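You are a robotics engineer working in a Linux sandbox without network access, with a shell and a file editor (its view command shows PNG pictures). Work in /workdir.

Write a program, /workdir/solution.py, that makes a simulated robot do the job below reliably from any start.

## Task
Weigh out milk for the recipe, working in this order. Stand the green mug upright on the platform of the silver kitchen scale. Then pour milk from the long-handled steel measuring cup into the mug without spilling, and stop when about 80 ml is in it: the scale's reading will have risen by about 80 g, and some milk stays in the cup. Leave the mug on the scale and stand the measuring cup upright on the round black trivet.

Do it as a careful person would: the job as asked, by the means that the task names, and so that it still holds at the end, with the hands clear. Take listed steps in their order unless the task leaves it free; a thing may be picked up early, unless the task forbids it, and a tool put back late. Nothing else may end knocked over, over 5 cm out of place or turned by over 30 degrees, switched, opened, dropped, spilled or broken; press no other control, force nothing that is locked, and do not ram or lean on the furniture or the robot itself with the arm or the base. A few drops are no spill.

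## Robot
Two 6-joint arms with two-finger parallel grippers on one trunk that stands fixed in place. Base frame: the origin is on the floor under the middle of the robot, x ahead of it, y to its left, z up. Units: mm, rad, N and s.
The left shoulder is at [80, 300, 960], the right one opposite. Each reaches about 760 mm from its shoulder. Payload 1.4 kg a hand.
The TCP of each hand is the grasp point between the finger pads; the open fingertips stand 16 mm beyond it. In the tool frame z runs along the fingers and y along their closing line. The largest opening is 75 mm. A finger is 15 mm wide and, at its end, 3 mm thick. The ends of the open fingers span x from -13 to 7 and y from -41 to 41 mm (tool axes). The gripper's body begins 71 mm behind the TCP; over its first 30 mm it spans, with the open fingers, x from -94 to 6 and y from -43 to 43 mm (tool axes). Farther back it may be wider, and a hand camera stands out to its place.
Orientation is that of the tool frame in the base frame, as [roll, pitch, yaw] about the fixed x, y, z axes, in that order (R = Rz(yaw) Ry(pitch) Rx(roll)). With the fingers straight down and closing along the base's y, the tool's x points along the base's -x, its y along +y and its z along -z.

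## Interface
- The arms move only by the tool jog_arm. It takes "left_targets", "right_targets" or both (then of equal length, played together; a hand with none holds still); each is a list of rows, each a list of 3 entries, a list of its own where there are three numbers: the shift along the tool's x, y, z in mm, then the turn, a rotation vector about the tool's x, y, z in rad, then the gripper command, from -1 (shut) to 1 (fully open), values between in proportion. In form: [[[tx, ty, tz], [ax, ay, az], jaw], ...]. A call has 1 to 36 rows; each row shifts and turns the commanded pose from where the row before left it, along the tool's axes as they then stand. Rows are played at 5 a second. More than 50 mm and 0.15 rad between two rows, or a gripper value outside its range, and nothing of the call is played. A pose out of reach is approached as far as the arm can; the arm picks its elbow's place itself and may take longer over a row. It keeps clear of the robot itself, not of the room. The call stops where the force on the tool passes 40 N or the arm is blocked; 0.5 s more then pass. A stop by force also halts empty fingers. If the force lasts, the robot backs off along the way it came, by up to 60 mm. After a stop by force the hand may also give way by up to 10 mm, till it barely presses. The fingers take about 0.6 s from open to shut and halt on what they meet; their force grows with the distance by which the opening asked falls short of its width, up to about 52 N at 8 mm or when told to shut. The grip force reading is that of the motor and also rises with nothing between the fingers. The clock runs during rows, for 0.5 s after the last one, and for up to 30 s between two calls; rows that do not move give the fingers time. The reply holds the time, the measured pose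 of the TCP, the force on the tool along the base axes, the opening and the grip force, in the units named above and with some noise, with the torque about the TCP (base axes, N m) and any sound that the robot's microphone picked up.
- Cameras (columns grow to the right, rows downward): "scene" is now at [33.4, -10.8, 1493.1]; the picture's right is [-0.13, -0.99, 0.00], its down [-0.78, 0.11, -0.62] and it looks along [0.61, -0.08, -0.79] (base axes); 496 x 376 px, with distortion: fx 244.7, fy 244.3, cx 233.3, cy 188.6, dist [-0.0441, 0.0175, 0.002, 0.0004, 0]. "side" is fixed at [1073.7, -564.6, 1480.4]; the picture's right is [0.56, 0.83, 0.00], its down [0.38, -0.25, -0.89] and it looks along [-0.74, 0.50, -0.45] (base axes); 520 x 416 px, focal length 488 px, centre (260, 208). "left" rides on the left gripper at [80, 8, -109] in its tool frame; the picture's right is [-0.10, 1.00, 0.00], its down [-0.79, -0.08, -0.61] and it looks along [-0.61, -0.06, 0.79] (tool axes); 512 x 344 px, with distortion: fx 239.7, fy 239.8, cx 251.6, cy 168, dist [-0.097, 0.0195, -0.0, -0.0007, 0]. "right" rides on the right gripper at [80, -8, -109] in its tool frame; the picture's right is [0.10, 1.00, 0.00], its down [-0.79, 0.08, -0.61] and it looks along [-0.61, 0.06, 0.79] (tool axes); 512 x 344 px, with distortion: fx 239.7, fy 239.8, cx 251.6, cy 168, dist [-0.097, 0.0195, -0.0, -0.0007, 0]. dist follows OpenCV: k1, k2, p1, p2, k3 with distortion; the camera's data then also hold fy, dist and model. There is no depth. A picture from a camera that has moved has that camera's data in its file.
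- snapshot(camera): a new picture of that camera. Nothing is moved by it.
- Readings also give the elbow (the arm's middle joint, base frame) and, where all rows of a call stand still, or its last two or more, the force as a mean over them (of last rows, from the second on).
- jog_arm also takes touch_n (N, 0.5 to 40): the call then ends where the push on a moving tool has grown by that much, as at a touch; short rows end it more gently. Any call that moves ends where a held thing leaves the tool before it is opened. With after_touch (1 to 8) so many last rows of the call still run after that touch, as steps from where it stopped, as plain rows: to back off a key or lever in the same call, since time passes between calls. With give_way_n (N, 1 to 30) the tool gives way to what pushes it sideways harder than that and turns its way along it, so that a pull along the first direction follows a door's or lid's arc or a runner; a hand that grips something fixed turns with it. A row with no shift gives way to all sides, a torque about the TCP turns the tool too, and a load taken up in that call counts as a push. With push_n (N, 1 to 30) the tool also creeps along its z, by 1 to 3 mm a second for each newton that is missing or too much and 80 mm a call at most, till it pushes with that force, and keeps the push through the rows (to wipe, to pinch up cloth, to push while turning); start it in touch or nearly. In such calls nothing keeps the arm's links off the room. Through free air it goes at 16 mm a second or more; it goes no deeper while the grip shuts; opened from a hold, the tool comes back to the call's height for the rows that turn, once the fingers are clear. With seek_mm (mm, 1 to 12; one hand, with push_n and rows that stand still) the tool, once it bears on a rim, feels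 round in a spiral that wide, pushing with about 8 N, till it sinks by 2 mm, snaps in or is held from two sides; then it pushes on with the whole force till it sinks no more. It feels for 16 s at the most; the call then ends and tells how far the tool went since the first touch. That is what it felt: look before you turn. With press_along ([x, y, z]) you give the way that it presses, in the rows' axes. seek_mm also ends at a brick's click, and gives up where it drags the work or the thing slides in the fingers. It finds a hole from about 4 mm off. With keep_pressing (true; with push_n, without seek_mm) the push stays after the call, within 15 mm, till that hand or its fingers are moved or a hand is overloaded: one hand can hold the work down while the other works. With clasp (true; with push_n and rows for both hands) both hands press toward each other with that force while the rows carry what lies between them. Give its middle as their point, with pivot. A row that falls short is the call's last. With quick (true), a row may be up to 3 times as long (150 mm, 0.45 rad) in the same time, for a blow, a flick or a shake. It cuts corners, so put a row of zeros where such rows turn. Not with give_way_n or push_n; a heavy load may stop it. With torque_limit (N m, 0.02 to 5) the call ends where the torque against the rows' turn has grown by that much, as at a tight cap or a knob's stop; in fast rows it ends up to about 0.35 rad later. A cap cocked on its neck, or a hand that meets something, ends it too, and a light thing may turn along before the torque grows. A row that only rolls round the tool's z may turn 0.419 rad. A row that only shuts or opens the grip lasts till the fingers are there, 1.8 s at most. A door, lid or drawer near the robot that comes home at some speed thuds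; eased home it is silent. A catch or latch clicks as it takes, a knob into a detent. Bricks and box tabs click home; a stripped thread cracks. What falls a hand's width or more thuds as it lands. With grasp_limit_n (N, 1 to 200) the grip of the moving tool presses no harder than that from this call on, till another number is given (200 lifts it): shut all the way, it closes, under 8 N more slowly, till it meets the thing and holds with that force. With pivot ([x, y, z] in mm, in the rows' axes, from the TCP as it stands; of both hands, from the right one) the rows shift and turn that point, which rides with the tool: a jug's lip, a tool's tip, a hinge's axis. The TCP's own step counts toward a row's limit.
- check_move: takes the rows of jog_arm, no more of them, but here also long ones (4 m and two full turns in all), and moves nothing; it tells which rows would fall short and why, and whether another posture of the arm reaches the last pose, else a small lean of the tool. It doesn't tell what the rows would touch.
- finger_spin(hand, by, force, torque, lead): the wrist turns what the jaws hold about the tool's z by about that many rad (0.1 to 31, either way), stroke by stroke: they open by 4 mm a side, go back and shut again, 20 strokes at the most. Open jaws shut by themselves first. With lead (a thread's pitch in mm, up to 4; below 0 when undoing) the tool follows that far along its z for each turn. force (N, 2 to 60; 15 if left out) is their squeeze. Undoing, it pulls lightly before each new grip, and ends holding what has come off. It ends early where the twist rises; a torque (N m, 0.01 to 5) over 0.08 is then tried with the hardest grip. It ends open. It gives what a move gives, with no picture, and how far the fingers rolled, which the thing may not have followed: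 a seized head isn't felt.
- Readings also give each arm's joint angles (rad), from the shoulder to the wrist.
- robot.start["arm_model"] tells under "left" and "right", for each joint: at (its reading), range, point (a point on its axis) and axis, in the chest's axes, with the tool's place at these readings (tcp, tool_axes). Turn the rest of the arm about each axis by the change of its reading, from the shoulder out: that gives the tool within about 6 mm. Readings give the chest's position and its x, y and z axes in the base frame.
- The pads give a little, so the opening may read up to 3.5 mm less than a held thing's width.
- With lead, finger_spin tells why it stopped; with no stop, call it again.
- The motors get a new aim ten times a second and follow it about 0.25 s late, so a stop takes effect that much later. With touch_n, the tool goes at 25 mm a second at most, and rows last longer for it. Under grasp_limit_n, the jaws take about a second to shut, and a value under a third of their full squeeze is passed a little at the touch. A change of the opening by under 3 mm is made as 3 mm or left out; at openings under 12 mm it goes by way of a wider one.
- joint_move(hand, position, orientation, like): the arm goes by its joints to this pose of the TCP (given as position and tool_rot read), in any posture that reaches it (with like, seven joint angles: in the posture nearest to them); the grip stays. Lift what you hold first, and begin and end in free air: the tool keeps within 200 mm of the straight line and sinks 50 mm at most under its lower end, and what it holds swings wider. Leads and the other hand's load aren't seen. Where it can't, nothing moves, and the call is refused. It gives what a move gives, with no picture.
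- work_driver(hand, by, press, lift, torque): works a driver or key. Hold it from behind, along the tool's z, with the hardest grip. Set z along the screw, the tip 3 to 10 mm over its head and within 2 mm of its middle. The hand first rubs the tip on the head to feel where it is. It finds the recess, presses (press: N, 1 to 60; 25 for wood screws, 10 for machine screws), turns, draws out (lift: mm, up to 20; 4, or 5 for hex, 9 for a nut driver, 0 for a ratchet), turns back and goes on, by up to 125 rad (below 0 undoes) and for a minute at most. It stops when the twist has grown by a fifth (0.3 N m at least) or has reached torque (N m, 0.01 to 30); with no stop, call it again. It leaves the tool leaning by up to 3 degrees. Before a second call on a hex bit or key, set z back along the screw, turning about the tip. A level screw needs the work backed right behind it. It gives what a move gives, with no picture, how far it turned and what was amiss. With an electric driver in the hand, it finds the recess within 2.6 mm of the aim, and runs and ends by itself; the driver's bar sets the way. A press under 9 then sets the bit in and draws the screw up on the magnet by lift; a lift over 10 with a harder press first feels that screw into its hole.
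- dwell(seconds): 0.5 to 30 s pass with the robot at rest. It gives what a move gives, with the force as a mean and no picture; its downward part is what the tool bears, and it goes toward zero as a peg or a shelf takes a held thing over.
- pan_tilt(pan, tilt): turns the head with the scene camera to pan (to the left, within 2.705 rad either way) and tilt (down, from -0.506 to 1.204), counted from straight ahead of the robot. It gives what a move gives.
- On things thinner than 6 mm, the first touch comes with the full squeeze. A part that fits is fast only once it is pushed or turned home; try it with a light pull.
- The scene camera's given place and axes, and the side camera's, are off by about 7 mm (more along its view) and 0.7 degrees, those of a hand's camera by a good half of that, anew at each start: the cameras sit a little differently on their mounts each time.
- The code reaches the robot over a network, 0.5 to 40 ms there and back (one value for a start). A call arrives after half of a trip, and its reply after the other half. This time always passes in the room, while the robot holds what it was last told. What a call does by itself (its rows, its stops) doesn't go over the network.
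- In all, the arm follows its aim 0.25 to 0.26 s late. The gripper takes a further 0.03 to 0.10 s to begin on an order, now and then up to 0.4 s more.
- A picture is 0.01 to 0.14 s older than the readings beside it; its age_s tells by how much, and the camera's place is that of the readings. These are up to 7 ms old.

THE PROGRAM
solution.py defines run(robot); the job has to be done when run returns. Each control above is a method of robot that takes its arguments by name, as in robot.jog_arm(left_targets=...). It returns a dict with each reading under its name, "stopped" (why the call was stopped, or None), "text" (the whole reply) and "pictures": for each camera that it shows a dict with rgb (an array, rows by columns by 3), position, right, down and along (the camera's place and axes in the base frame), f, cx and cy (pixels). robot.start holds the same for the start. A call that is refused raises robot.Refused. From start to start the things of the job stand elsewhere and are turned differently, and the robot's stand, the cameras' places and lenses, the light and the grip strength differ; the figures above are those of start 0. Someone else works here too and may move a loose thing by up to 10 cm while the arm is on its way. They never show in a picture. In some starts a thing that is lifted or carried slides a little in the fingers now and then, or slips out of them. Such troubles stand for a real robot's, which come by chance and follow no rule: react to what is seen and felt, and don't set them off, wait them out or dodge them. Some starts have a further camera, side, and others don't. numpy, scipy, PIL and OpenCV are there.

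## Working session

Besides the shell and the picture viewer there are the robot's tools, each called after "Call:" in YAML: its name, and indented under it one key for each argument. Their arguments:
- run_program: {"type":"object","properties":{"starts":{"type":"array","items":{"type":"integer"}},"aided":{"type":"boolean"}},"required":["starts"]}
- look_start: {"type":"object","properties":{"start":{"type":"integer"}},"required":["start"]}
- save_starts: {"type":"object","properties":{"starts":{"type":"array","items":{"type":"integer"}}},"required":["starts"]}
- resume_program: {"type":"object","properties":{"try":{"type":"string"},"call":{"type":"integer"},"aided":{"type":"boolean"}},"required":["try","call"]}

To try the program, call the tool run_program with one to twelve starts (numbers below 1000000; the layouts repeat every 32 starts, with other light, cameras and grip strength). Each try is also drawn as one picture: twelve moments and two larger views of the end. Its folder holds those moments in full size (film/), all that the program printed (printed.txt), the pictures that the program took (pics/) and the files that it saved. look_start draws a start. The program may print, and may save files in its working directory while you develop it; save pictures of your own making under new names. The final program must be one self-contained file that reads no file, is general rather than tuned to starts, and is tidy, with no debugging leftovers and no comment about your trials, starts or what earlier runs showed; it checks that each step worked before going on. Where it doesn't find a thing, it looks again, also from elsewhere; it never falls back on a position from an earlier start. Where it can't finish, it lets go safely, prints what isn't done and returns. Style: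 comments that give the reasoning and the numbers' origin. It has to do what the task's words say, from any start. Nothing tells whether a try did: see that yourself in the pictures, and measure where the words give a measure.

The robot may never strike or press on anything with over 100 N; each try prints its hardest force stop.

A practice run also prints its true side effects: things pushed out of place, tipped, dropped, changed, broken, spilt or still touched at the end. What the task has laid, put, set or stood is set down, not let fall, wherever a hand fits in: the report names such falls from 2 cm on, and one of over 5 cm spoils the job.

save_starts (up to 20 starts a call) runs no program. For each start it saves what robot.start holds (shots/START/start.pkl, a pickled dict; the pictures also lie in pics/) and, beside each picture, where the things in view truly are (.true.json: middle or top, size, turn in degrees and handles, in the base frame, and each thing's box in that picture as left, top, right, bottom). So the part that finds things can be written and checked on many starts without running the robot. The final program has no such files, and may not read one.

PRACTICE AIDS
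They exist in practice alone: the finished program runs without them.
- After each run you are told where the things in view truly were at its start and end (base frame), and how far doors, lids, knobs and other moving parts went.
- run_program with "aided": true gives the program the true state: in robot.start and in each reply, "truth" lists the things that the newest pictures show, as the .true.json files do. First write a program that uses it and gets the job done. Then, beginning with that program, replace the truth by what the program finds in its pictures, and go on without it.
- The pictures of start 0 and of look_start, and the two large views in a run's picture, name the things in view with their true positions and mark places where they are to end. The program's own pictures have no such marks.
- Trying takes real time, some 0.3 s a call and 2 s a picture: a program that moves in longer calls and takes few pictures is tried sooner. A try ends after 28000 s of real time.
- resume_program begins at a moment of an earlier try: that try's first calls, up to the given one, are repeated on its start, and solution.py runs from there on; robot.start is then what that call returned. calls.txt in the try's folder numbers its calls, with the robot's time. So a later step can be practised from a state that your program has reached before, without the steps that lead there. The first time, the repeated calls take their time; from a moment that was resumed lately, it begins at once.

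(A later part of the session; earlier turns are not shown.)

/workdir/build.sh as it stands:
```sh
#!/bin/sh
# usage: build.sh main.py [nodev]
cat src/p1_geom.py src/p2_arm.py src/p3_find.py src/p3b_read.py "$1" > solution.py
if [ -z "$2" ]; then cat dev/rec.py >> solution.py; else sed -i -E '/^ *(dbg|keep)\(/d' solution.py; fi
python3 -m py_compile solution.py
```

View /workdir/dev/a.png

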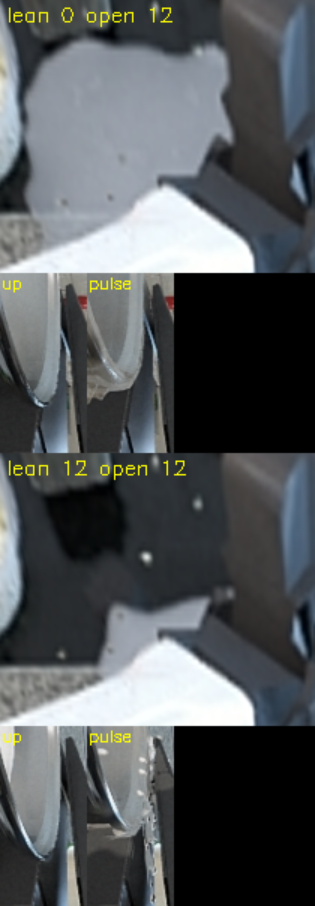

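```bash
cd /workdir && ./build.sh src/p4_job.py nodev && python3 dev/lint.py; wc solution.py; awk 'length>120' solution.py | head; grep -n -i -E "dbg|keep\(|truth|trial|start [0-9]|open\(|pickle|print\(" solution.py; cp solution.py dev/final_nodev_1.py; for r in 043 044 045 047 048; do echo == $r; head -30 runs/${r}_start113/dbg.txt; done
```

```text
unused top {'run'}
unused methods []
unread attrs set()
peer unused {'self'}
grasp unused {'self'}
release unused {'self'}
mug_in_hand unused {'self'}
 1614 11064 82815 solution.py
1610:            print("Letting go and looking again: %s." % trouble)
1612:        print("Not done: %s." % step)
1614:        print("The scale's reading rose by %d g; %d g were asked." % (job.poured, DOSE))
== 043
before [659.0, 73.0, 926.0] 0 -90.0 [900.0, 952.0] [ 0.1 -0.3  2.5]
shut 42 [658.0, 74.0, 930.0] 5 -91.0 [899.0, 961.0] [ 0.1 -0.2  2.2]
shut 200 [658.0, 74.0, 930.0] 5 -91.0 [899.0, 961.0] [ 0.1 -0.2  2.2]
lift [662.0, 75.0, 956.0] 0 -91.0 [930.0, 982.0] [ 1.6  0.1 28.9]
up [610.0, 102.0, 1095.0] 0 -93.0 [1068.0, 1121.0] [-54.1  24.3 163.9]
away [606.0, 2.0, 1102.0] 1 -93.0 [1075.0, 1129.0] [-57.1 -75.9 172.8]
== 044
before [659.0, 73.0, 926.0] 0 -90.0 [900.0, 952.0] [ 0.1 -0.3  2.5]
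shut [658.0, 73.0, 929.0] 4 -90.0 [899.0, 960.0] [ 0.3 -0.3  1.3]
lift [660.0, 74.0, 955.0] 0 -90.0 [929.0, 981.0] [ 1.8  1.2 28.9]
dwell [661.0, 74.0, 956.0] 0 -90.0 [929.0, 982.0] [ 1.8  1.2 28.9]
up [603.0, 102.0, 1096.0] 1 -88.0 [1069.0, 1122.0] [-54.9  23.8 166.5]
dwell [603.0, 102.0, 1096.0] 1 -88.0 [1069.0, 1122.0] [-54.9  23.8 166.5]
away [479.0, 102.0, 1100.0] 1 -83.0 [1073.0, 1127.0] [-175.    23.   168.3]
== 045
shut [ -7.4  25.5 -22.2] 5 -55.8 2.3
lift [ -4.9  25.8 -22.3] 0 -56.199999999999996 2.3
up [ -3.1  25.9 -19.9] 0 -56.1 2.3
dwell [ -3.1  25.9 -19.9] 0 -56.1 2.3
down [ -5.1  25.6 -22.8] 1 -56.5 2.3
up [ -3.4  26.5 -18.9] 0 -55.8 2.3
dwell [ -3.4  26.5 -18.9] 0 -55.8 2.3
down [ -7.4  24.7 -22. ] 1 -57.3 2.3
up [ -5.2  26.4 -20.3] 0 -56.8 2.3
dwell [ -5.2  26.4 -20.3] 0 -56.8 2.3
down [ -7.9  25.6 -22.7] 1 -57.3 2.3
up [ -5.1  27.  -20.6] 0 -56.699999999999996 2.3
dwell [ -5.1  27.  -20.6] 0 -56.699999999999996 2.3
down [-10.   26.7 -22.8] 1 -53.3 2.3
== 047
lift [ -4.6  26.8 -22.7 -56.2] 0 2.3 53.6 104.8
up0 [ -1.   29.4 -19.2 -58.2] 0 2.3 53.1 110.1
down0 [ -7.3  29.9 -22.1 -57. ] 1 2.3 52.2 115.4
up1 [ -5.4  31.1 -20.5 -56.9] 0 2.3 52.9 120.8
down1 [-10.8  29.2 -22.4 -53.1] 1 2.3 53.9 126.1
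up2 [ -9.1  32.  -21.  -52.9] 1 2.3 53.2 131.5
down2 [-10.8  29.4 -22.7 -53. ] 1 2.3 53.0 136.8
up3 [ -8.9  31.3 -20.  -52.9] 0 2.3 53.0 142.1
down3 [-10.8  30.4 -22.9 -53. ] 1 2.3 52.5 147.5
up4 [ -9.1  32.  -20.6 -52.9] 1 2.3 53.1 152.8
down4 [-11.5  29.6 -22.2 -53.1] 1 2.3 53.3 158.2
up5 [ -9.   31.  -19.6 -53. ] 1 2.3 53.1 163.5
down5 [-11.5  29.6 -21.9 -53.1] 1 2.3 53.5 168.8
up6 [ -8.9  31.  -19.6 -53. ] 1 2.3 52.8 174.2
down6 [-11.2  29.4 -22.1 -53.2] 1 2.3 53.3 179.5
up7 [-10.6  31.2 -20.  -49.6] 1 2.3 53.3 184.9
down7 [-12.2  31.5 -21.6 -50.1] 1 2.3 52.9 190.2
up8 [-10.5  31.9 -19.6 -50. ] 1 2.3 52.7 195.6
down8 [-15.3  31.5 -22.1 -45.1] 1 2.3 52.6 200.9
up9 [-14.2  31.7 -21.3 -45.2] 1 2.3 53.5 206.2
down9 [-15.6  31.  -23.  -45. ] 1 2.3 52.8 211.6
up10 [-14.3  30.7 -20.6 -45.9] 0 2.3 53.0 216.9
down10 [-20.8  30.4 -22.4 -41.9] 1 2.3 52.9 222.3
up11 [-18.   31.9 -21.1 -41.8] 1 2.3 53.1 227.6
down11 [-21.6  30.1 -22.9 -41.9] 2 2.3 52.6 232.9
== 048
lift0 [ -5.5  24.9 -21.7 -55.9] 0 2.3 52.7 103.5
up [ -3.4  26.2 -20.1 -56.3] 0 2.3 52.8 108.8
down [ -6.1  24.3 -22.  -55.8] 1 2.3 52.3 114.2
lift1 [ -6.5  25.6 -23.1 -55.1] 1 2.3 52.9 125.9
up [ -0.8  31.7 -19.6 -61.1] 1 2.3 53.2 131.2
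down [ -2.   31.8 -21.9 -61.2] 1 2.3 53.3 136.6
lift2 [ -4.   32.  -22.5 -59.3] 1 2.1 53.2 149.0
up [ -1.8  33.7 -19.9 -59.1] 0 2.1 52.4 154.4
down [ -4.1  32.1 -22.4 -59.2] 1 2.1 52.9 159.7
lift3 [ -7.1  31.8 -22.  -57.2] 0 2.1 53.0 171.8
up [ -4.   32.7 -19.6 -57.1] 1 2.1 52.8 177.2
down [ -7.   30.4 -21.5 -57.3] 1 2.1 52.8 182.5
lift4 [ -8.7  31.  -22.8 -54.4] 1 2.1 53.2 197.0
up [ -5.8  31.8 -20.9 -54.9] 1 2.1 53.3 202.3
down [-12.1  32.5 -22.5 -51.1] 1 2.3 53.3 207.7
lift5 [-13.2  32.7 -23.1 -50.4] 1 2.1 52.6 220.5
up [-13.   33.1 -20.5 -47.3] 1 2.1 52.9 225.9
down [-15.2  32.3 -21.4 -47.4] 1 2.1 52.7 231.2
```

```bash
cd /workdir && sed -n 1,330p solution.py
```

```text
"""Weigh out milk: the mug onto the scale, 80 g of milk into it, the measuring cup onto the trivet.

The head camera finds the four things. The arms' readings are some millimetres and degrees off, so each hand steers
by its own camera: the room's straight edges give its true turn, and the thing that it works on its true place.
The left hand pours while the right hand's camera watches the cup over the mug and reads the scale's display.
The work goes in rounds: each begins with free hands and a fresh look, and does the first step that is still open.

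Lengths are in mm, in the base frame. Bearings, tilts and rolls are in degrees, joint angles and rotation vectors
in rad. A thing's place is the middle of its base, and its lean the rotation from upright. The quality of a fit is
about the share of the outline that the picture shows: 0.6 to 1 on the thing itself, far less on anything else.
"""
import itertools

import cv2
import numpy as np
from scipy.optimize import least_squares, minimize
from scipy.spatial.transform import Rotation

# ---------------------------------------------------------------------------------------------------- Geometry

UP = np.array([0.0, 0.0, 1.0])


def turn(vector):
    return Rotation.from_rotvec(vector).as_matrix()


def turn_of(matrix):
    return Rotation.from_matrix(matrix).as_rotvec()


def unit(vectors):
    return vectors / (np.linalg.norm(vectors, axis=-1, keepdims=True) + 1e-12)


def heading(degrees):
    """The level unit vector of a bearing."""
    a = np.radians(degrees)
    return np.stack([np.cos(a), np.sin(a), np.zeros_like(a)], -1)


def bearing(vector):
    return float(np.degrees(np.arctan2(vector[1], vector[0])))


def wrap(degrees):
    return (degrees + 180.0) % 360.0 - 180.0


def at_height(point, z):
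    return np.array([point[0], point[1], z], float)


def apart(a, b):
    """The distance between two points as seen from above."""
    return float(np.hypot(a[0] - b[0], a[1] - b[1]))


def tool(yaw, tilt, roll):
    """Tool axes: the fingers lean by `tilt` from straight down toward the bearing `yaw`.

    With no roll the camera is under the hand; a roll of 90 brings it to the hand's left.
    """
    yaw, tilt, roll = np.radians([yaw, tilt, roll])
    return turn(UP * yaw) @ turn([0, -tilt, 0]) @ np.diag([-1.0, 1.0, -1.0]) @ turn(UP * roll)


def grid(*axes):
    """All combinations of these values, one a row."""
    return np.stack(np.meshgrid(*axes, indexing="ij"), -1).reshape(-1, len(axes))


def span(half, step):
    """Steps from -half to half."""
    count = int(round(half / step))
    return np.arange(-count, count + 1) * float(step)


def ring(radius, count=72):
    return radius * heading(np.arange(count) * 360.0 / count)


def rounded_box(half, radius, step=7.0):
    """Points along a level rectangle with round corners, and the outward direction at each."""
    points, outward = [], []
    for side in range(4):
        normal, along = heading(90.0 * side), heading(90.0 * side + 90)
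        out, wide = half[side % 2], half[1 - side % 2] - radius
        straight = np.tile(normal, (len(span(wide, step)), 1)), span(wide, step)
        corner = heading(90.0 * side + np.array([22.0, 45.0, 68.0])), np.full(3, wide)
        for normals, places in (straight, corner):
            points.append((out - radius) * normal + places[:, None] * along + radius * normals)
            outward.append(normals)
    return np.vstack(points), np.vstack(outward)


# ---------------------------------------------------------------------------------------------------- Pictures

class View:
    """One picture with its camera. `free` is zero where something known blocks the sight."""

    def __init__(self, picture):
        self.rgb = np.asarray(picture["rgb"])
        self.grey = cv2.cvtColor(self.rgb, cv2.COLOR_RGB2GRAY).astype(np.float32)
        self.free = np.ones(self.grey.shape, np.float32)
        self.place = np.array(picture["position"], float)
        axes = np.array([picture["right"], picture["down"], picture["along"]], float).T
        self.axes = Rotation.from_matrix(axes).as_matrix()
        self.focal = np.array([picture["f"], picture.get("fy", picture["f"])], float)
        self.middle = np.array([picture["cx"], picture["cy"]], float)
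        self.dist = np.array(picture.get("dist", np.zeros(5)), float)

    def project(self, points):
        """OpenCV's lens model, clipped so that points far outside the picture do not fold back into it."""
        local = (points - self.place) @ self.axes
        depth = np.maximum(local[..., 2], 1e-3)
        x, y = local[..., 0] / depth, local[..., 1] / depth
        k1, k2, p1, p2, k3 = self.dist
        r2 = np.minimum(x * x + y * y, 3.0)
        gain = 1 + r2 * (k1 + r2 * (k2 + r2 * k3))
        x, y = np.clip(x, -9, 9), np.clip(y, -9, 9)
        u = x * gain + 2 * p1 * x * y + p2 * (r2 + 2 * x * x)
        v = y * gain + 2 * p2 * x * y + p1 * (r2 + 2 * y * y)
        return np.stack([u, v], -1) * self.focal + self.middle

    def rays(self, pixels):
        (fx, fy), (cx, cy) = self.focal, self.middle
        matrix = np.array([[fx, 0, cx], [0, fy, cy], [0, 0, 1]])
        flat = cv2.undistortPoints(np.array(pixels, float).reshape(-1, 1, 2), matrix, self.dist)[:, 0]
        return unit(np.c_[flat, np.ones(len(flat))] @ self.axes.T)

    def swing(self, rotation, about):
        self.place = about + rotation @ (self.place - about)
        self.axes = rotation @ self.axes

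    def hide(self, points, margin):
        """Leave out of all fits what lies behind the hull of these points, and `margin` pixels around it."""
        points = points[(points - self.place) @ self.axes[:, 2] > 5]
        if len(points):
            hull = cv2.convexHull(np.int32(self.project(points)))
            cv2.fillConvexPoly(self.free, hull, 0.0)
            cv2.polylines(self.free, [hull], True, 0.0, 2 * margin)


def shade(view):
    """Brightness by its square root, which evens out light and shadow; a step of 1 is a faint but real edge."""
    return np.sqrt(view.grey) / 0.6


def greenness(view):
    """Green beyond red and blue. The kitchen is mostly grey, so its median takes out colour cast and exposure."""
    colours = view.rgb / np.median(view.rgb[::4, ::4] / (view.grey[::4, ::4, None] + 1.0), (0, 1))
    red, green, blue = np.moveaxis(np.float32(colours), -1, 0)
    return (green - (red + blue) / 2) * 110 / np.median(view.grey)


def sample(image, pixels):
    """The image's values at these pixels, of any array shape; zero outside it."""
    flat = np.float32(pixels).reshape(-1, 2)
    count = len(flat)
    # remap takes fewer than 32768 rows and columns, so the list is folded.
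    flat = np.pad(flat, ((0, -count % 1024), (0, 0))).reshape(-1, 1024, 2)
    values = cv2.remap(image, flat, None, cv2.INTER_LINEAR)
    return values.reshape(-1, *image.shape[2:])[:count].reshape(pixels.shape[:-1] + image.shape[2:])


def line_segments(view):
    """Straight edges in the picture: the normal of each one's plane of sight, its middle ray and its length."""
    # The detector misses thin lines such as the tiles' joints unless the picture is doubled.
    big = cv2.resize(np.uint8(view.grey), None, fx=2, fy=2, interpolation=cv2.INTER_CUBIC)
    found = cv2.createLineSegmentDetector(cv2.LSD_REFINE_STD, 0.6).detect(big)[0]
    if found is None:
        return None
    ends = found.reshape(-1, 2, 2) / 2 - 0.25
    length = np.linalg.norm(ends[:, 0] - ends[:, 1], axis=1)
    used = (length > 9) & (sample(view.free, ends.mean(1)) > 0.5)
    if used.sum() < 10:
        return None
    a, b = view.rays(ends[used, 0]), view.rays(ends[used, 1])
    return unit(np.cross(a, b)), unit(a + b), length[used]


def square_up(view, most):
    """The turn of the camera that makes the room's edges run along the base's axes, or None where it is unsure.

    The robot stands square to the counter, whose edges, tiles and cupboard doors all run along those axes.
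    The turn is sought within `most` degrees about each axis.
    """
    segments = line_segments(view)
    if segments is None:
        return None
    normal, middle, length = segments

    def skew(turns):
        """The angle in the picture between each segment and each of the three axes."""
        axes = np.swapaxes(turn(turns), -1, -2)
        return (normal @ axes) / np.sqrt(np.maximum(1 - (middle @ axes) ** 2, 0.02))

    # First the segments vote, each by its length, with a tolerance of about a degree.
    turns = np.radians(grid(*[span(most, 1)] * 3))
    votes = np.exp(-0.5 * (np.abs(skew(turns)).min(-1) / 0.02) ** 2) @ np.minimum(length, 40)
    best = turns[votes.argmax()]
    # Then least squares on the segments that clearly follow one axis; their ends are good to a quarter pixel.
    sigma, rows = np.hypot(0.25 / length, 0.002), np.arange(len(length))
    for gate in (6, 4, 3):
        error = np.abs(skew(best))
        axis = error.argmin(1)
        used = (error[rows, axis] < gate * sigma + 0.005) & (np.sort(error, 1)[:, 1] > 0.05)
        fit = least_squares(lambda w: np.r_[(skew(w)[rows, axis] / sigma)[used], w / 0.05], best, loss="cauchy")
        best = fit.x
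    # Sure means good to 0.01 rad about every axis.
    sure = np.linalg.eigvalsh(fit.jac.T @ fit.jac).min() > 0.01 ** -2
    return best if sure and np.abs(best).max() < np.radians(most) else None


class Outline:
    """Edges of a thing, as points about its place, each with its outward side and the edge's direction.

    The image is to be higher inside the edge than outside, unless `either` allows both.
    """

    def __init__(self, image, points, outward, along=None, either=False):
        self.image, self.points, self.either = np.float32(image), points, either
        self.outward = np.broadcast_to(outward, points.shape)
        self.along = np.cross(UP, self.outward) if along is None else np.broadcast_to(along, points.shape)

    def counter(self, view, about, blur):
        """A function that counts, for places of the thing near `about`, the points on an edge and those in sight."""
        smooth = cv2.GaussianBlur(self.image, (0, 0), blur)
        gradient = np.dstack([cv2.Sobel(smooth, cv2.CV_32F, 1, 0), cv2.Sobel(smooth, cv2.CV_32F, 0, 1)]) / 8 * blur
        pixels = view.project(about + self.points)
        normal = (view.project(about + self.points + unit(self.along)) - pixels)[:, ::-1] * [1, -1]
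        outward = view.project(about + self.points + unit(self.outward)) - pixels
        normal = unit(normal) * np.sign(np.sum(normal * outward, 1, keepdims=True))

        def count(points):
            at = view.project(points)
            slope, seen = sample(gradient, at), sample(view.free, at)
            fall = -np.sum(slope * normal, -1)
            # tanh lets a faint edge count nearly as much as a strong one; speckle cancels out by its direction.
            if self.either:
                square = np.sum(slope * slope, -1) + 1e-6
                found = np.tanh(np.sqrt(square)) * (2 * fall * fall / square - 1)
            else:
                found = np.tanh(fall)
            return np.sum(found * seen, -1), seen.sum(-1)
        return count


def climb(score, start):
    """The nearest maximum of a function of lengths, to a tenth of a millimetre, and its value."""
    simplex = np.vstack([start, start + 2.0 * np.eye(len(start))])
    best = minimize(lambda x: -score(x), start, method="Nelder-Mead",
                    options=dict(initial_simplex=simplex, xatol=0.1, fatol=1e-3))
    return best.x, -best.fun


def fit_outlines(view, outlines, guess, reach, rise, step=3.0, blurs=(3.0, 2.0, 1.0), hinges=()):
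    """Place, turn and quality of the outlines where the picture has these edges.

    They slide on a grid by up to `reach` sideways and `rise` in height over a blurred picture, and are then refined
    on ever sharper ones, where they may also turn a little about the axes listed in `hinges`.
    """
    every = np.vstack([outline.points for outline in outlines])
    centre = every.mean(0)

    def scorer(about, blur):
        counts = [outline.counter(view, about, blur) for outline in outlines]

        def score(places, rotation=np.eye(3)):
            found, seen = np.sum([count(places[..., None, :] + centre + (outline.points - centre) @ rotation.T)
                                  for count, outline in zip(counts, outlines)], 0)
            # Up to 40 % of the outline may be hidden at no cost.
            return found / np.maximum(seen, 0.6 * len(every))
        return score

    places = guess + grid(span(reach, step), span(reach, step), span(rise, step))
    coarse = scorer(guess, blurs[0])
    scores = np.concatenate([coarse(part) for part in np.array_split(places, len(places) // 2000 + 1)])
    # Turns are counted in hundredths of a radian, which move an outline about as much as a millimetre does.
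    hinges = np.reshape(hinges, (-1, 3)) / 100
    state = np.r_[places[scores.argmax()], np.zeros(len(hinges))]
    free = (np.arange(len(state)) != 2) | (rise > 0)
    for blur in blurs[1:]:
        fine = scorer(state[:3], blur)

        def merit(values):
            state[free] = values
            return fine(state[:3], turn(state[3:] @ hinges)) - 1e-4 * state[3:] @ state[3:]
        state[free], quality = climb(merit, state[free])
    rotation = turn(state[3:] @ hinges)
    return state[:3] + centre - rotation @ centre, rotation, quality


def quality_of(fit):
    return fit[-1]


def surest(candidates):
    """Of pairs of a fit and the quality that it needs, the fit that exceeds its need by most, or None."""
    fit, need = max(candidates, key=lambda pair: quality_of(pair[0]) - pair[1])
    return fit if quality_of(fit) > need else None


# ---------------------------------------------------------------------------------------------------- The arms

# The hand in tool axes, from its data and its outline in its own camera. A finger is a triangular fin, given as
# x, z and thickness at its corners; the rail on which the fingers slide, the wrist and the camera are boxes.
FIN = np.array([[5, 16, 3], [-7, 16, 3], [-23, -9, 8], [-43, -28, 15], [-94, -47, 23], [-94, -62, 23],
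                [10, -62, 23], [10, -47, 23]], float)
RAIL = grid([-94.0, 6.0], [-44.0, 44.0], [-83.0, -62.0])
WRIST = grid([-45.0, 45.0], [-45.0, 45.0], [-300.0, -62.0])
CAMERA = grid([0.0, 100.0], [-25.0, 25.0], [-135.0, -85.0])
# A finger's tip, back and inner edge as its camera sees them: corners, outward side and points per stretch.
FINGER_EDGES = ((np.array([[7, 0, 14.5], [7, 2.5, 14.5]]), [0, 0, 1], 4),
                (np.array([[7, 2.5, 14.5], [7, 7, -12], [7, 22, -50]]), [0, 1, 0], 12),
                (np.array([[-5.5, 0, 15.5], [-17.5, 0, 0], [-35, 0, -28]]), [0, -1, 0], 8))
SHUT = 0.8  # empty fingers read less than this; the thinnest thing held, the cup's handle, reads 2
NO_LOAD = 0.0, np.zeros(3)


class Trouble(Exception):
    """A step that could not be done."""


def gripper_parts(gap):
    parts = [RAIL]
    for side in (-1, 1):
        inner = np.c_[FIN[:, 0], np.full(len(FIN), side * gap / 2), FIN[:, 1]]
        parts.append(np.vstack([inner, inner + np.outer(FIN[:, 2], [0, side, 0])]))
```

```bash
cd /workdir && sed -n 668,965p solution.py
```

```text
# ---------------------------------------------------------------------------------------------------- The things

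# Sizes as measured on the things.
COUNTER = 900.0
MUG_RADIUS, MUG_HEIGHT = 39.0, 95.0
CUP_RADIUS, CUP_HEIGHT, CUP_FOOT, CUP_TAPER = 38.5, 51.0, 36.0, 0.02
TRIVET_RADIUS, TRIVET_TOP = 90.0, 918.0
SCALE_HALF, SCALE_TOP = np.array([110.0, 85.0]), 918.0
# On the scale's top, from its middle: the display and the tare button at its front, the platform behind them.
DISPLAY, DISPLAY_HALF = np.array([-86.0, 0.0, 0.0]), np.array([12.0, 30.0])
BUTTON, BUTTON_RADIUS = np.array([-86.0, -55.0, 1.0]), 9.0
PLATFORM, PLATFORM_HALF = np.array([18.0, 0.0, 0.0]), np.array([70.0, 73.0])

BEARINGS = np.arange(-180.0, 180.0, 5)
# Where things are sought: all of the counter that the arms reach, in steps of about two of the head camera's pixels.
WORKTOP = grid(np.arange(300.0, 790.0, 6), np.arange(-650.0, 560.0, 6), [COUNTER])


def near(point, reach):
    """The places on the counter about a point."""
    return at_height(point, COUNTER) + grid(span(reach, 6), span(reach, 6), [0.0])


def mean_over(view, image, places, spots):
    """For each place, the image's mean over these spots about it; unseen spots count as the image's median."""
    at = view.project(places[:, None] + spots)
    seen = sample(view.free, at)
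    return np.mean(sample(np.float32(image), at) * seen + np.median(image) * (1 - seen), -1)


def peaks(places, scores, count, spacing=50.0):
    """The best few places that lie well apart."""
    found = []
    while len(found) < count and np.isfinite(scores.max()):
        found.append(places[scores.argmax()])
        scores = np.where(np.linalg.norm(places - found[-1], axis=1) < spacing, -np.inf, scores)
    return found


def mug_points(base, margin=0.0, lean=np.eye(3)):
    circle = ring(MUG_RADIUS + margin, 24)
    return base + np.vstack([circle - margin * UP, circle + (MUG_HEIGHT + margin) * UP]) @ lean.T


def mug_middle(base, lean):
    return base + MUG_HEIGHT / 2 * lean[:, 2]


def lying(middle, mouth):
    """Base and lean of a mug that lies with its mouth toward this bearing."""
    return middle - MUG_HEIGHT / 2 * heading(mouth), turn(np.pi / 2 * heading(mouth + 90))


def lies(lean):
    return abs(lean[2, 2]) < 0.4  # within 24 degrees of level


def upright(lean):
    return lean[2, 2] > 0.99  # within 8 degrees


def fit_mug(view, base, reach, rise, lean=np.eye(3), loose=False):
    """Place, lean and quality of the mug, by the edges of its green wall and white mouth.

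    The lean stays as given unless `loose`. Which edges show depends on the place, hence a second, narrow pass.
    """
    green, light = greenness(view) / 5, shade(view)
    for _ in range(2):
        eye, up = (view.place - base) @ lean, lean @ UP
        edge = np.degrees(np.arccos(min(0.95, MUG_RADIUS / np.hypot(*eye[:2]))))
        front, back, sides = (heading(bearing(eye) + angles) @ lean.T for angles in (
            np.linspace(-0.8, 0.8, 20) * edge, np.linspace(100, 260, 20), np.repeat([-edge, edge], 16)))
        levels = np.tile(np.linspace(10, MUG_HEIGHT - 6, 16), 2)[:, None] * up
        # Lip and foot are rounded, so the green ends a millimetre or two inside the wall.
        outlines = [Outline(green, MUG_RADIUS * sides + levels, sides, up),
                    Outline(green, (MUG_RADIUS - 1) * front + MUG_HEIGHT * up, up, np.cross(up, front)),
                    Outline(green, (MUG_RADIUS - 2) * front, -up, np.cross(up, front))]
        if eye[2] > MUG_HEIGHT + 15:
            # The far lip shows. It is brighter than the background, unless the mug lies and shades its own mouth.
            outlines.append(Outline(light, (MUG_RADIUS - 1) * back + MUG_HEIGHT * up, back, np.cross(up, back),
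                                    either=lies(lean)))
        base, more, quality = fit_outlines(view, outlines, base, reach, rise, step=max(2.0, max(reach, rise) / 10),
                                           hinges=lean.T[:2] if loose else ())
        lean, reach, rise = more @ lean, min(reach, 4), min(rise, 4)
    return base, lean, quality


def fit_resting_mug(view, base, lean, reach):
    """The mug as it was thought to rest or, where that fits poorly, with one side up on the scale.

    The scale's 18 mm under one side of the mug's foot make it lean by about 0.3 rad and lift its middle by 9 mm.
    """
    rise = min(reach, 24)
    fit = fit_mug(view, base, reach, rise, lean, loose=not upright(lean))
    if upright(lean) and quality_of(fit) < 0.66:
        middle = base + (MUG_HEIGHT / 2 + 9) * UP
        other = max((fit_mug(view, middle - MUG_HEIGHT / 2 * lean[:, 2], reach, rise, lean, loose=True)
                     for lean in turn(ring(0.3, 8))), key=quality_of)
        if other[1][2, 2] < 0.98 and quality_of(other) > quality_of(fit) + 0.1:
            return other
    return fit


def fit_lying_mug(view, about):
    poses = (lying(at_height(about, COUNTER + MUG_RADIUS), mouth) for mouth in range(0, 360, 20))
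    return max((fit_mug(view, base, 36, 0, lean, loose=True) for base, lean in poses), key=quality_of)


def find_mug(view):
    """A green wall of the mug's size, with nothing green beside it, in its mouth or before its foot."""
    green = np.clip(greenness(view) / 20, 0, 1)
    toward = unit((view.place - WORKTOP) * [1, 1, 0])
    frames = np.stack([toward, np.cross(UP, toward), np.broadcast_to(UP, toward.shape)], 1)
    levels = np.array([20.0, 50.0, 80.0])[:, None, None] * UP
    wall = (MUG_RADIUS * heading(span(50, 25)) + levels).reshape(-1, 3)
    around = np.vstack([(ring(54, 4)[1::2] + levels).reshape(-1, 3), ring(20, 4) + MUG_HEIGHT * UP, [[56, 0, 0]]])
    scores = mean_over(view, green, WORKTOP, wall @ frames) - mean_over(view, green, WORKTOP, around @ frames)
    return max((fit_mug(view, place, 10, 0) for place in peaks(WORKTOP, scores, 2)), key=quality_of)


def mug_handle(view, base):
    """For each of BEARINGS, how much green outside the mug's wall a handle that points there would cover.

    Where it would cover none it counts against that bearing, so a handle hidden behind the mug is found too.
    """
    green = np.clip(greenness(view) / 15, 0, 1) - 0.35
    body = np.zeros(green.shape, np.float32)
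    cv2.fillConvexPoly(body, cv2.convexHull(np.int32(view.project(mug_points(base, 2.0)).round())), 1.0)
    # The handle is half an ellipse on the wall, 34 mm out and 60 mm high, about a point 52 mm up.
    arc = np.radians(span(75, 10))[:, None]
    loops = base + heading(BEARINGS)[:, None] * (38 + 34 * np.cos(arc)) + (52 + 30 * np.sin(arc)) * UP
    return sample(green * (1 - body) * view.free, view.project(loops)).sum(1)


def fit_cup(view, base, reach, rise):
    """The measuring cup from above, by its bright rim."""
    circle = ring(CUP_RADIUS)
    return fit_outlines(view, [Outline(shade(view), circle + CUP_HEIGHT * UP, circle)], base, reach, rise)


def fit_held_cup(view, base, lean, reach):
    """The measuring cup from below, by its two sides and its base's far half.

    The sides are dark against the tiles; the base may have anything on the counter behind it.
    """
    dark, up, eye = -shade(view), lean @ UP, (view.place - base) @ lean
    edge = np.degrees(np.arccos(min(0.95, CUP_FOOT / np.hypot(*eye[:2]))))
    circle, sides = (heading(bearing(eye) + angles) @ lean.T for angles in (
        np.linspace(edge + 5, 355 - edge, 32), np.repeat([-edge, edge], 14)))
    levels = np.tile(np.linspace(5, 42, 14), 2)[:, None]
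    outlines = [Outline(dark, (CUP_FOOT - 0.7) * circle, circle - up, np.cross(up, circle), either=True),
                Outline(dark, (CUP_FOOT + CUP_TAPER * levels) * sides + levels * up, sides, up)]
    return fit_outlines(view, outlines, base, reach, reach, step=min(3.0, reach / 4), blurs=(2.0, 1.4, 1.0))


def cup_handle(view, base):
    """Bearing and quality of the cup's handle: the spoke that stands out most from both its sides.

    The handle is a flat strip at the rim's height that ends 126 mm from the cup's middle. Being steel, it may be
    brighter or darker than what lies under it.
    """
    yaws = np.arange(-180.0, 180.0, 1.5)
    spokes = base + CUP_HEIGHT * UP + heading(yaws)[:, None] * np.arange(48.0, 122.0, 4)[:, None]
    left, middle, right = (sample(shade(view), view.project(spokes + side * heading(yaws + 90)[:, None]))
                           for side in (14, 0, -14))
    ridge = np.maximum(np.minimum(middle - left, middle - right), np.minimum(left - middle, right - middle))
    scores = np.tanh(ridge / 2).mean(1)
    return yaws[scores.argmax()], scores.max()


def find_cup(view, places):
    """Place, handle's bearing and quality of a bright disc of the cup's size that has both a rim and a handle."""
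    light, top = np.log(view.grey + 30), CUP_HEIGHT * UP
    inside = np.vstack([ring(10, 3), ring(24, 9)]) + top
    scores = mean_over(view, light, places, inside) - mean_over(view, light, places, ring(50, 16) + top)
    fits = []
    for place in peaks(places, scores, 6):
        base, _, rim = fit_cup(view, place, 9, 0)
        handle, ridge = cup_handle(view, base)
        fits.append((base, handle, rim * ridge))
    return max(fits, key=quality_of)


def fit_trivet(view, base, reach, rise):
    """The trivet by its dark outline: its upper edge on the far side, its lower edge on the near side."""
    circle = ring(TRIVET_RADIUS)
    levels = np.where(circle @ (base - view.place) > 0, 17.0, 4.0)[:, None] * UP
    return fit_outlines(view, [Outline(-shade(view), circle + levels, circle)], base, reach, rise, blurs=(2.0, 1.2))


def find_trivet(view, places, rise=0):
    """A disc that is dark in all four quarters and has lighter surroundings on most sides, unlike the hob."""
    light, top = np.log(view.grey + 10), (TRIVET_TOP - COUNTER) * UP
    inside = np.max([mean_over(view, light, places, part + top) for part in ring(70, 20).reshape(4, 5, 3)], 0)
    around = np.array([mean_over(view, light, places, part) for part in ring(108, 24).reshape(6, 4, 3)])
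    scores = np.sort(around, 0)[1:4].mean(0) - inside
    fits = [fit_trivet(view, place, 15 + rise, rise) for place in peaks(places, scores, 4, TRIVET_RADIUS)]
    return max(fits, key=quality_of)


def fit_scale(view, middle, yaw, reach, rise):
    """Middle of the top, bearing and quality of the scale, by its edge, its display's frame and its dark button.

    The top mirrors the room, so it may be brighter or darker than the counter and the display.
    """
    axes, light, circle = turn(UP * np.radians(yaw)).T, shade(view) * 1.5, ring(BUTTON_RADIUS, 24)
    (edge, out), (frame, beside) = rounded_box(SCALE_HALF, 16), rounded_box(DISPLAY_HALF, 2, 6.0)
    outlines = [Outline(light, edge @ axes, out @ axes, either=True),
                Outline(light, (DISPLAY + frame) @ axes, beside @ axes, either=True),
                Outline(-light, (BUTTON + circle) @ axes, circle @ axes)]
    middle, more, quality = fit_outlines(view, outlines, middle, reach, rise, blurs=(2.0, 1.5, 1.0), hinges=[UP])
    return middle, yaw + bearing(more[:, 0]), quality


def display_tint(view, middles, yaw=0.0):
    """How much greener the display's ends, which have no digits, are than the steel beside them."""
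    green, axes = np.clip(greenness(view), -20, 20), turn(UP * np.radians(yaw)).T
    inside = grid([-7.0, 0.0, 7.0], [-25.0, -21.0, 21.0, 25.0], [0.0])
    beside = np.vstack([grid([22.0, 40.0], span(60, 20), [0.0]), grid([-6.0, 6.0], [-74.0, 45.0, 65.0], [0.0])])
    return (mean_over(view, green, middles, (DISPLAY + inside) @ axes)
            - mean_over(view, green, middles, (DISPLAY + beside) @ axes))


def find_scale(view):
    """A smooth patch of the scale's size in the speckled counter, with a greenish display toward the robot."""
    light = np.log(view.grey + 10)
    grain = np.abs(cv2.GaussianBlur(light, (0, 0), 0.7) - cv2.medianBlur(light, 5))
    grain = np.log(cv2.GaussianBlur(grain, (0, 0), 1.5) + 0.003)
    places = WORKTOP + (SCALE_TOP - COUNTER) * UP
    inside = grid(np.linspace(-55, 90, 5), span(64, 32), [0.0])
    around = np.array([mean_over(view, grain, places, side)
                       for side in np.array_split(rounded_box(SCALE_HALF + 8, 16, 30.0)[0], 4)])
    scores = np.sort(around, 0)[:2].mean(0) - mean_over(view, grain, places, inside)
    scores += np.clip(display_tint(view, places), 0, 10) / 20
    middle, yaw, quality = fit_scale(view, places[scores.argmax()], 0.0, 15, 0)
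    return middle, yaw, quality * np.clip(display_tint(view, middle[None], yaw)[0] / 5, 0, 1)


# ---------------------------------------------------------------------------------------------------- The display

# The display's type, traced as pen strokes in cells of 22 by 36 dots of 0.52 mm, with a pen 3.5 dots wide.
CELL, DOT, PEN = (22, 36), 0.52, 3.5
GLYPHS = {
    "0": [[(11, 25), (6, 23), (4.5, 13.5), (6, 4), (11, 2), (16, 4), (17.5, 13.5), (16, 23), (11, 25)]],
    "1": [[(4, 21), (11, 25), (12, 25), (12, 2)], [(4, 2), (19, 2)]],
    "2": [[(4, 20), (6, 24), (11, 25), (16, 24), (17, 19), (14, 14), (7, 8), (4, 2), (18, 2)]],
    "3": [[(4, 21), (7, 24), (11, 25), (16, 23), (17, 19), (14, 15), (10, 14), (15, 13), (18, 8), (16, 3), (11, 2),
           (6, 3), (4, 6)]],
    "4": [[(15, 2), (15, 25), (13, 25), (3, 8), (20, 8)]],
    "5": [[(17, 25), (6, 25), (5, 14), (11, 16), (16, 14), (18, 9), (16, 4), (11, 2), (6, 3), (4, 6)]],
    "6": [[(17, 22), (12, 25), (7, 23), (4, 14), (6, 5), (11, 2), (16, 4), (18, 9), (16, 14), (11, 16), (5, 12)]],
    "7": [[(4, 25), (18, 25), (12, 14), (9, 2)]],
    "8": [[(11, 14), (6, 16), (5, 21), (8, 25), (14, 25), (17, 21), (16, 16), (11, 14), (5, 11), (4, 6), (8, 2),
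           (14, 2), (18, 6), (17, 11), (11, 14)]],
    "9": [[(5, 5), (10, 2), (15, 4), (18, 13), (16, 22), (11, 25), (6, 23), (4, 18), (6, 13), (11, 11), (17, 15)]],
    "g": [[(18, 19), (18, -2), (16, -6), (11, -7), (6, -5)],
          [(17, 15), (11, 19), (6, 17), (4, 11), (6, 4), (11, 2), (17, 6)]],
}
DROP = 6  # the cell of the "g" lies this many dots lower, to take in its tail


def glyph(sign, blur):
    """The sign's picture, drawn four times too large for smooth edges and blurred as the camera would."""
    fine = np.zeros((4 * CELL[1], 4 * CELL[0]), np.uint8)
    for stroke in GLYPHS[sign]:
        points = np.array(stroke) * [1, -1] + [0, 31 - DROP * (sign == "g")]
        cv2.polylines(fine, [np.int32(4 * 16 * points)], False, 255, int(4 * PEN), cv2.LINE_AA, shift=4)
    coarse = cv2.resize(np.float32(fine), CELL, interpolation=cv2.INTER_AREA)
    return cv2.filter2D(coarse, -1, blur, borderType=cv2.BORDER_CONSTANT)


def read_display(view, middle, yaw):
    """How well each number from 0 to 999 matches the display, as the mean correlation of its three digits.

    With the mug's 300 g on the scale the text is always three digits, half a cell of space and a "g".
    """
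    # The display and some millimetres around it, as seen from straight above; the power undoes part of the gamma.
    down, right = np.meshgrid(span(42, 1), span(72, 1), indexing="ij")
    spots = DISPLAY - DOT * np.dstack([down, right, 0 * down])
    pixels = view.project(middle + spots @ turn(UP * np.radians(yaw)).T)
    ink = -cv2.remap((view.grey / 255) ** 1.5, np.float32(pixels), None, cv2.INTER_CUBIC)
    # The lens blurs by about 0.8 pixels, which the slant of the view draws out in one direction.
    around = pixels[30:55, 60:85] - pixels[42, 72]
    blur = np.exp(-0.5 * np.sum(around ** 2, -1) / 0.8 ** 2)
    match = {sign: cv2.matchTemplate(ink, glyph(sign, blur / blur.sum()), cv2.TM_CCOEFF_NORMED) for sign in GLYPHS}
    # Each digit may lie a dot off its cell. The text is where three digits and the unit match best together.
    digits = np.array([cv2.dilate(match[str(digit)], np.ones((3, 3))) for digit in range(10)])
    best, unit_at = digits.max(0), 7 * CELL[0] // 2
    text = match["g"][DROP:, unit_at:] + sum(best[:-DROP, k * CELL[0]:k * CELL[0] - unit_at] for k in range(3))
    row, column = np.unravel_index(text.argmax(), text.shape)
    hundreds, tens, ones = (digits[:, row, column + k * CELL[0]] for k in range(3))
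    return (hundreds[:, None, None] + tens[:, None] + ones).ravel() / 3


# ---------------------------------------------------------------------------------------------------- The job

DOSE = 80  # g
STEPS = ("stand the mug on the scale", "pour the milk", "stand the measuring cup on the trivet")
```

```bash
cd /workdir && sed -n 1225,1365p solution.py
```

```text
        return arm, spot

    def plan_mug(self, arm, handle, spot):
        """The hand's yaw for taking and for putting, its tilt, and the side of the wall: away from the handle.

        A steep hand grips deepest and a straight wrist is surest. Above all, the mug's handle is to end up 40 mm
        clear of the cup's handle and of the hand that will take it.
        """
        def least_tilt(base, lean, yaw):
            above = base + 45 * UP + 8 * heading(yaw)
            return next((tilt for tilt in range(40, 72, 3) if all(
                arm.solve(*wall_grip(above, lean, yaw, tilt, side)) is not None for side in (-1, 1))), np.inf)

        takes = {yaw: least_tilt(self.mug, self.mug_lean, yaw) for yaw in arm.natural(self.mug) + span(45, 15)}
        puts = {yaw: least_tilt(spot, np.eye(3), yaw) for yaw in arm.natural(spot) + span(30, 15)}
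        place, axes = handle_grip(self.cup, self.cup_handle)
        fin = np.array([[-7, 0, 16], [-23, 0, -9], [-43, 0, -28], [-68, 0, -40], [-94, 0, -47], [-94, 0, -75]])
        busy = np.vstack([place + fin @ axes.T, self.cup + np.outer([105, 126], heading(self.cup_handle))])

        def cost(pair):
            take, put = pair
            tip = spot + 2 * MUG_RADIUS * heading(handle + put - take)
            swerve = abs(take - arm.natural(self.mug)) + abs(put - arm.natural(spot))
            return max(takes[take], puts[put]) + 0.1 * swerve + max(0, 40 - min(apart(tip, point) for point in busy))

        take, put = min(itertools.product(takes, puts), key=cost)
        if np.isinf(cost((take, put))):
            raise Trouble("the mug is out of reach")
        return take, put, max(takes[take], puts[put]), -1 if wrap(handle - take) > 0 else 1

    def pinch_mug(self, arm, yaw, tilt, side):
        """Two more looks from ever nearer, then down over the rim and shut. Gives the mug's lean in tool axes."""
        for back, up in ((65, 14), (8, 34)):
            place, axes = wall_grip(self.mug, self.mug_lean, yaw, tilt, side)
            arm.line(place - back * axes[:, 2] + up * self.mug_lean[:, 2], axes, pace=15)
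            self.sight_mug(arm, 12)
        place, axes = wall_grip(self.mug, self.mug_lean, yaw, tilt, side)
        outward = self.mug_lean @ (40 * UP - 7 * heading(yaw))
        arm.line(place + 0.75 * outward, axes, pace=6)
        arm.settle()
        arm.way_out = 42, axes.T @ outward  # any wider, and the inner finger would catch the mouth's far wall
        arm.line(place, axes, pace=6)
        arm.settle()
        if arm.lag() > 8:
            raise Trouble("the fingers have met the mug's rim")
        arm.grip(0)
        self.grasp(arm, place, axes, self.mug, MUG_WEIGHT, (2.5, 18))  # flat pads on the curved wall read 7 to 12
        return axes.T @ self.mug_lean

    def mug_in_hand(self, arm, lean):
        """Check that the mug is still held, and see where: it may have slid in the fingers."""
        view, (place, axes) = arm.glance(), arm.pose()
        if arm.gap < 2 * SHUT:
            raise Trouble("the mug has slipped out")
        fit = fit_mug(view, place + axes @ arm.held, 24, 24, axes @ lean, loose=True)
        if quality_of(fit) > 0.55:
            arm.held = axes.T @ (fit[0] - place)

    def stand_mug(self, arm, spot, axes, lean):
        self.mug_in_hand(arm, lean)
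        arm.line(spot + 18 * UP - axes @ arm.held, pace=8)
        arm.set_down(spot - axes @ arm.held, axes)
        self.release(arm)

    def move_mug(self):
        arm, spot = self.route_mug()
        # The held mug will block the camera, so the arm's error at the scale is learnt first and kept for later.
        # An opening of 48 mm leaves each finger over 15 mm of room beside the wall.
        self.peer(arm, self.scale, 175, 170, gap=48)
        self.sight_scale(arm, 30)
        at_scale = arm.error.copy()
        self.peer(arm, self.mug, 110, 170)
        handle = BEARINGS[np.argmax(self.mug_handle + self.sight_mug(arm, 35))]
        take, put, tilt, side = self.plan_mug(arm, handle, spot)
        lean = self.pinch_mug(arm, take, tilt, side)
        # It is carried only as high over the scale as the arm's errors demand.
        axes = tool(take, tilt, 0)
        arm.line(at_height(self.mug, SCALE_TOP + 24) - axes @ arm.held, axes, pace=10, pivot=arm.held)
        self.mug_in_hand(arm, lean)
        clearance = (arm.pose()[0] + axes @ arm.held)[2] - SCALE_TOP
        if clearance < 12:
            arm.rise(18 - clearance)
        arm.error, axes = at_scale, tool(put, tilt, 0)
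        arm.line(at_height(spot, SCALE_TOP + 22) - axes @ arm.held, axes, pace=15)
        self.stand_mug(arm, spot, axes, lean)

    def plan_righting(self, spot):
        """An arm and a pinch near the top of the lying mug's mouth, with which it can also stand the mug up.

        Gives the arm, the pinch, a pose above it to come from, and the tool's axes when the mug is upright.
        """
        mouth, arms = bearing(self.mug_lean[:, 2]), (self.left, self.right)
        # At a slant of 90 the hand would be level, which takes nearly all of the wrist's range.
        for tilt, slant, side, arm in itertools.product(range(46, 71, 6), (75, 55, 90), (-1, 1), arms):
            pinch = mouth + side * slant, tilt, side
            place, axes = wall_grip(self.mug, self.mug_lean, *pinch)
            above = place - 65 * axes[:, 2] + 70 * UP, axes
            stood = wall_grip(spot + 50 * UP, np.eye(3), arm.natural(spot), tilt, side)
            if all(arm.solve(*pose, margin=0.25) is not None for pose in ((place, axes), above, stood)):
                return arm, pinch, above, stood[1]
        raise Trouble("the fallen mug is out of reach")

    def right_mug(self):
        """Stand a fallen mug up where it lies."""
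        # Its two ends look alike from afar. What tips off the scale's edge falls with its mouth away from the scale;
        # should the fingers find no wall at that end, the next round takes the other.
        middle = mug_middle(self.mug, self.mug_lean)
        if (self.mug_lean[:, 2] @ (middle - self.scale) > 0) == self.mouth_to_scale:
            self.mug, self.mug_lean = lying(middle, bearing(-self.mug_lean[:, 2]))
        spot = at_height(middle + 15 * unit(middle - self.scale), COUNTER)
        arm, pinch, above, axes = self.plan_righting(spot)
        self.peer(arm, spot, 110, 170, gap=48)
        self.sight_mug(arm, 35)
        wrist_straight = arm.error.copy()
        arm.swing(*above)
        self.sight_mug(arm, 35)
        try:
            lean = self.pinch_mug(arm, *pinch)
        finally:
            self.mouth_to_scale ^= arm.gap < SHUT
        # Turning about its middle, the mug reaches 23 mm lower than it lies; it has to clear the scale too.
        arm.shift(55 * UP, pace=10)
        arm.error = wrist_straight
        arm.line(spot + 50 * UP - axes @ arm.held, axes, pace=12, pivot=mug_middle(arm.held, lean))
        self.stand_mug(arm, spot, axes, lean)

    # The scale's display

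    def to_display(self, known=False):
        """Bring the right hand before the scale, where its camera sees the display, the mug and the cup above it.

        Its fingers are shut and rolled aside, so that they hide none of these and stay off the scale and its button.
        """
        place, axes = self.on_scale(np.array([-162.0, -79, 48])), tool(self.scale_yaw + 40, 50, 105)
        self.right.swing(place + [-40, -50, 40], axes, gap=0)
        if not known:
            # From this low, the shadow under the scale's edge can pass for its display, so the mug is sought first.
            self.right.learn(shift=self.anchor(self.look(self.right), 35))
        self.right.line(place, axes)
        self.sight_scale(self.right, 12)
```

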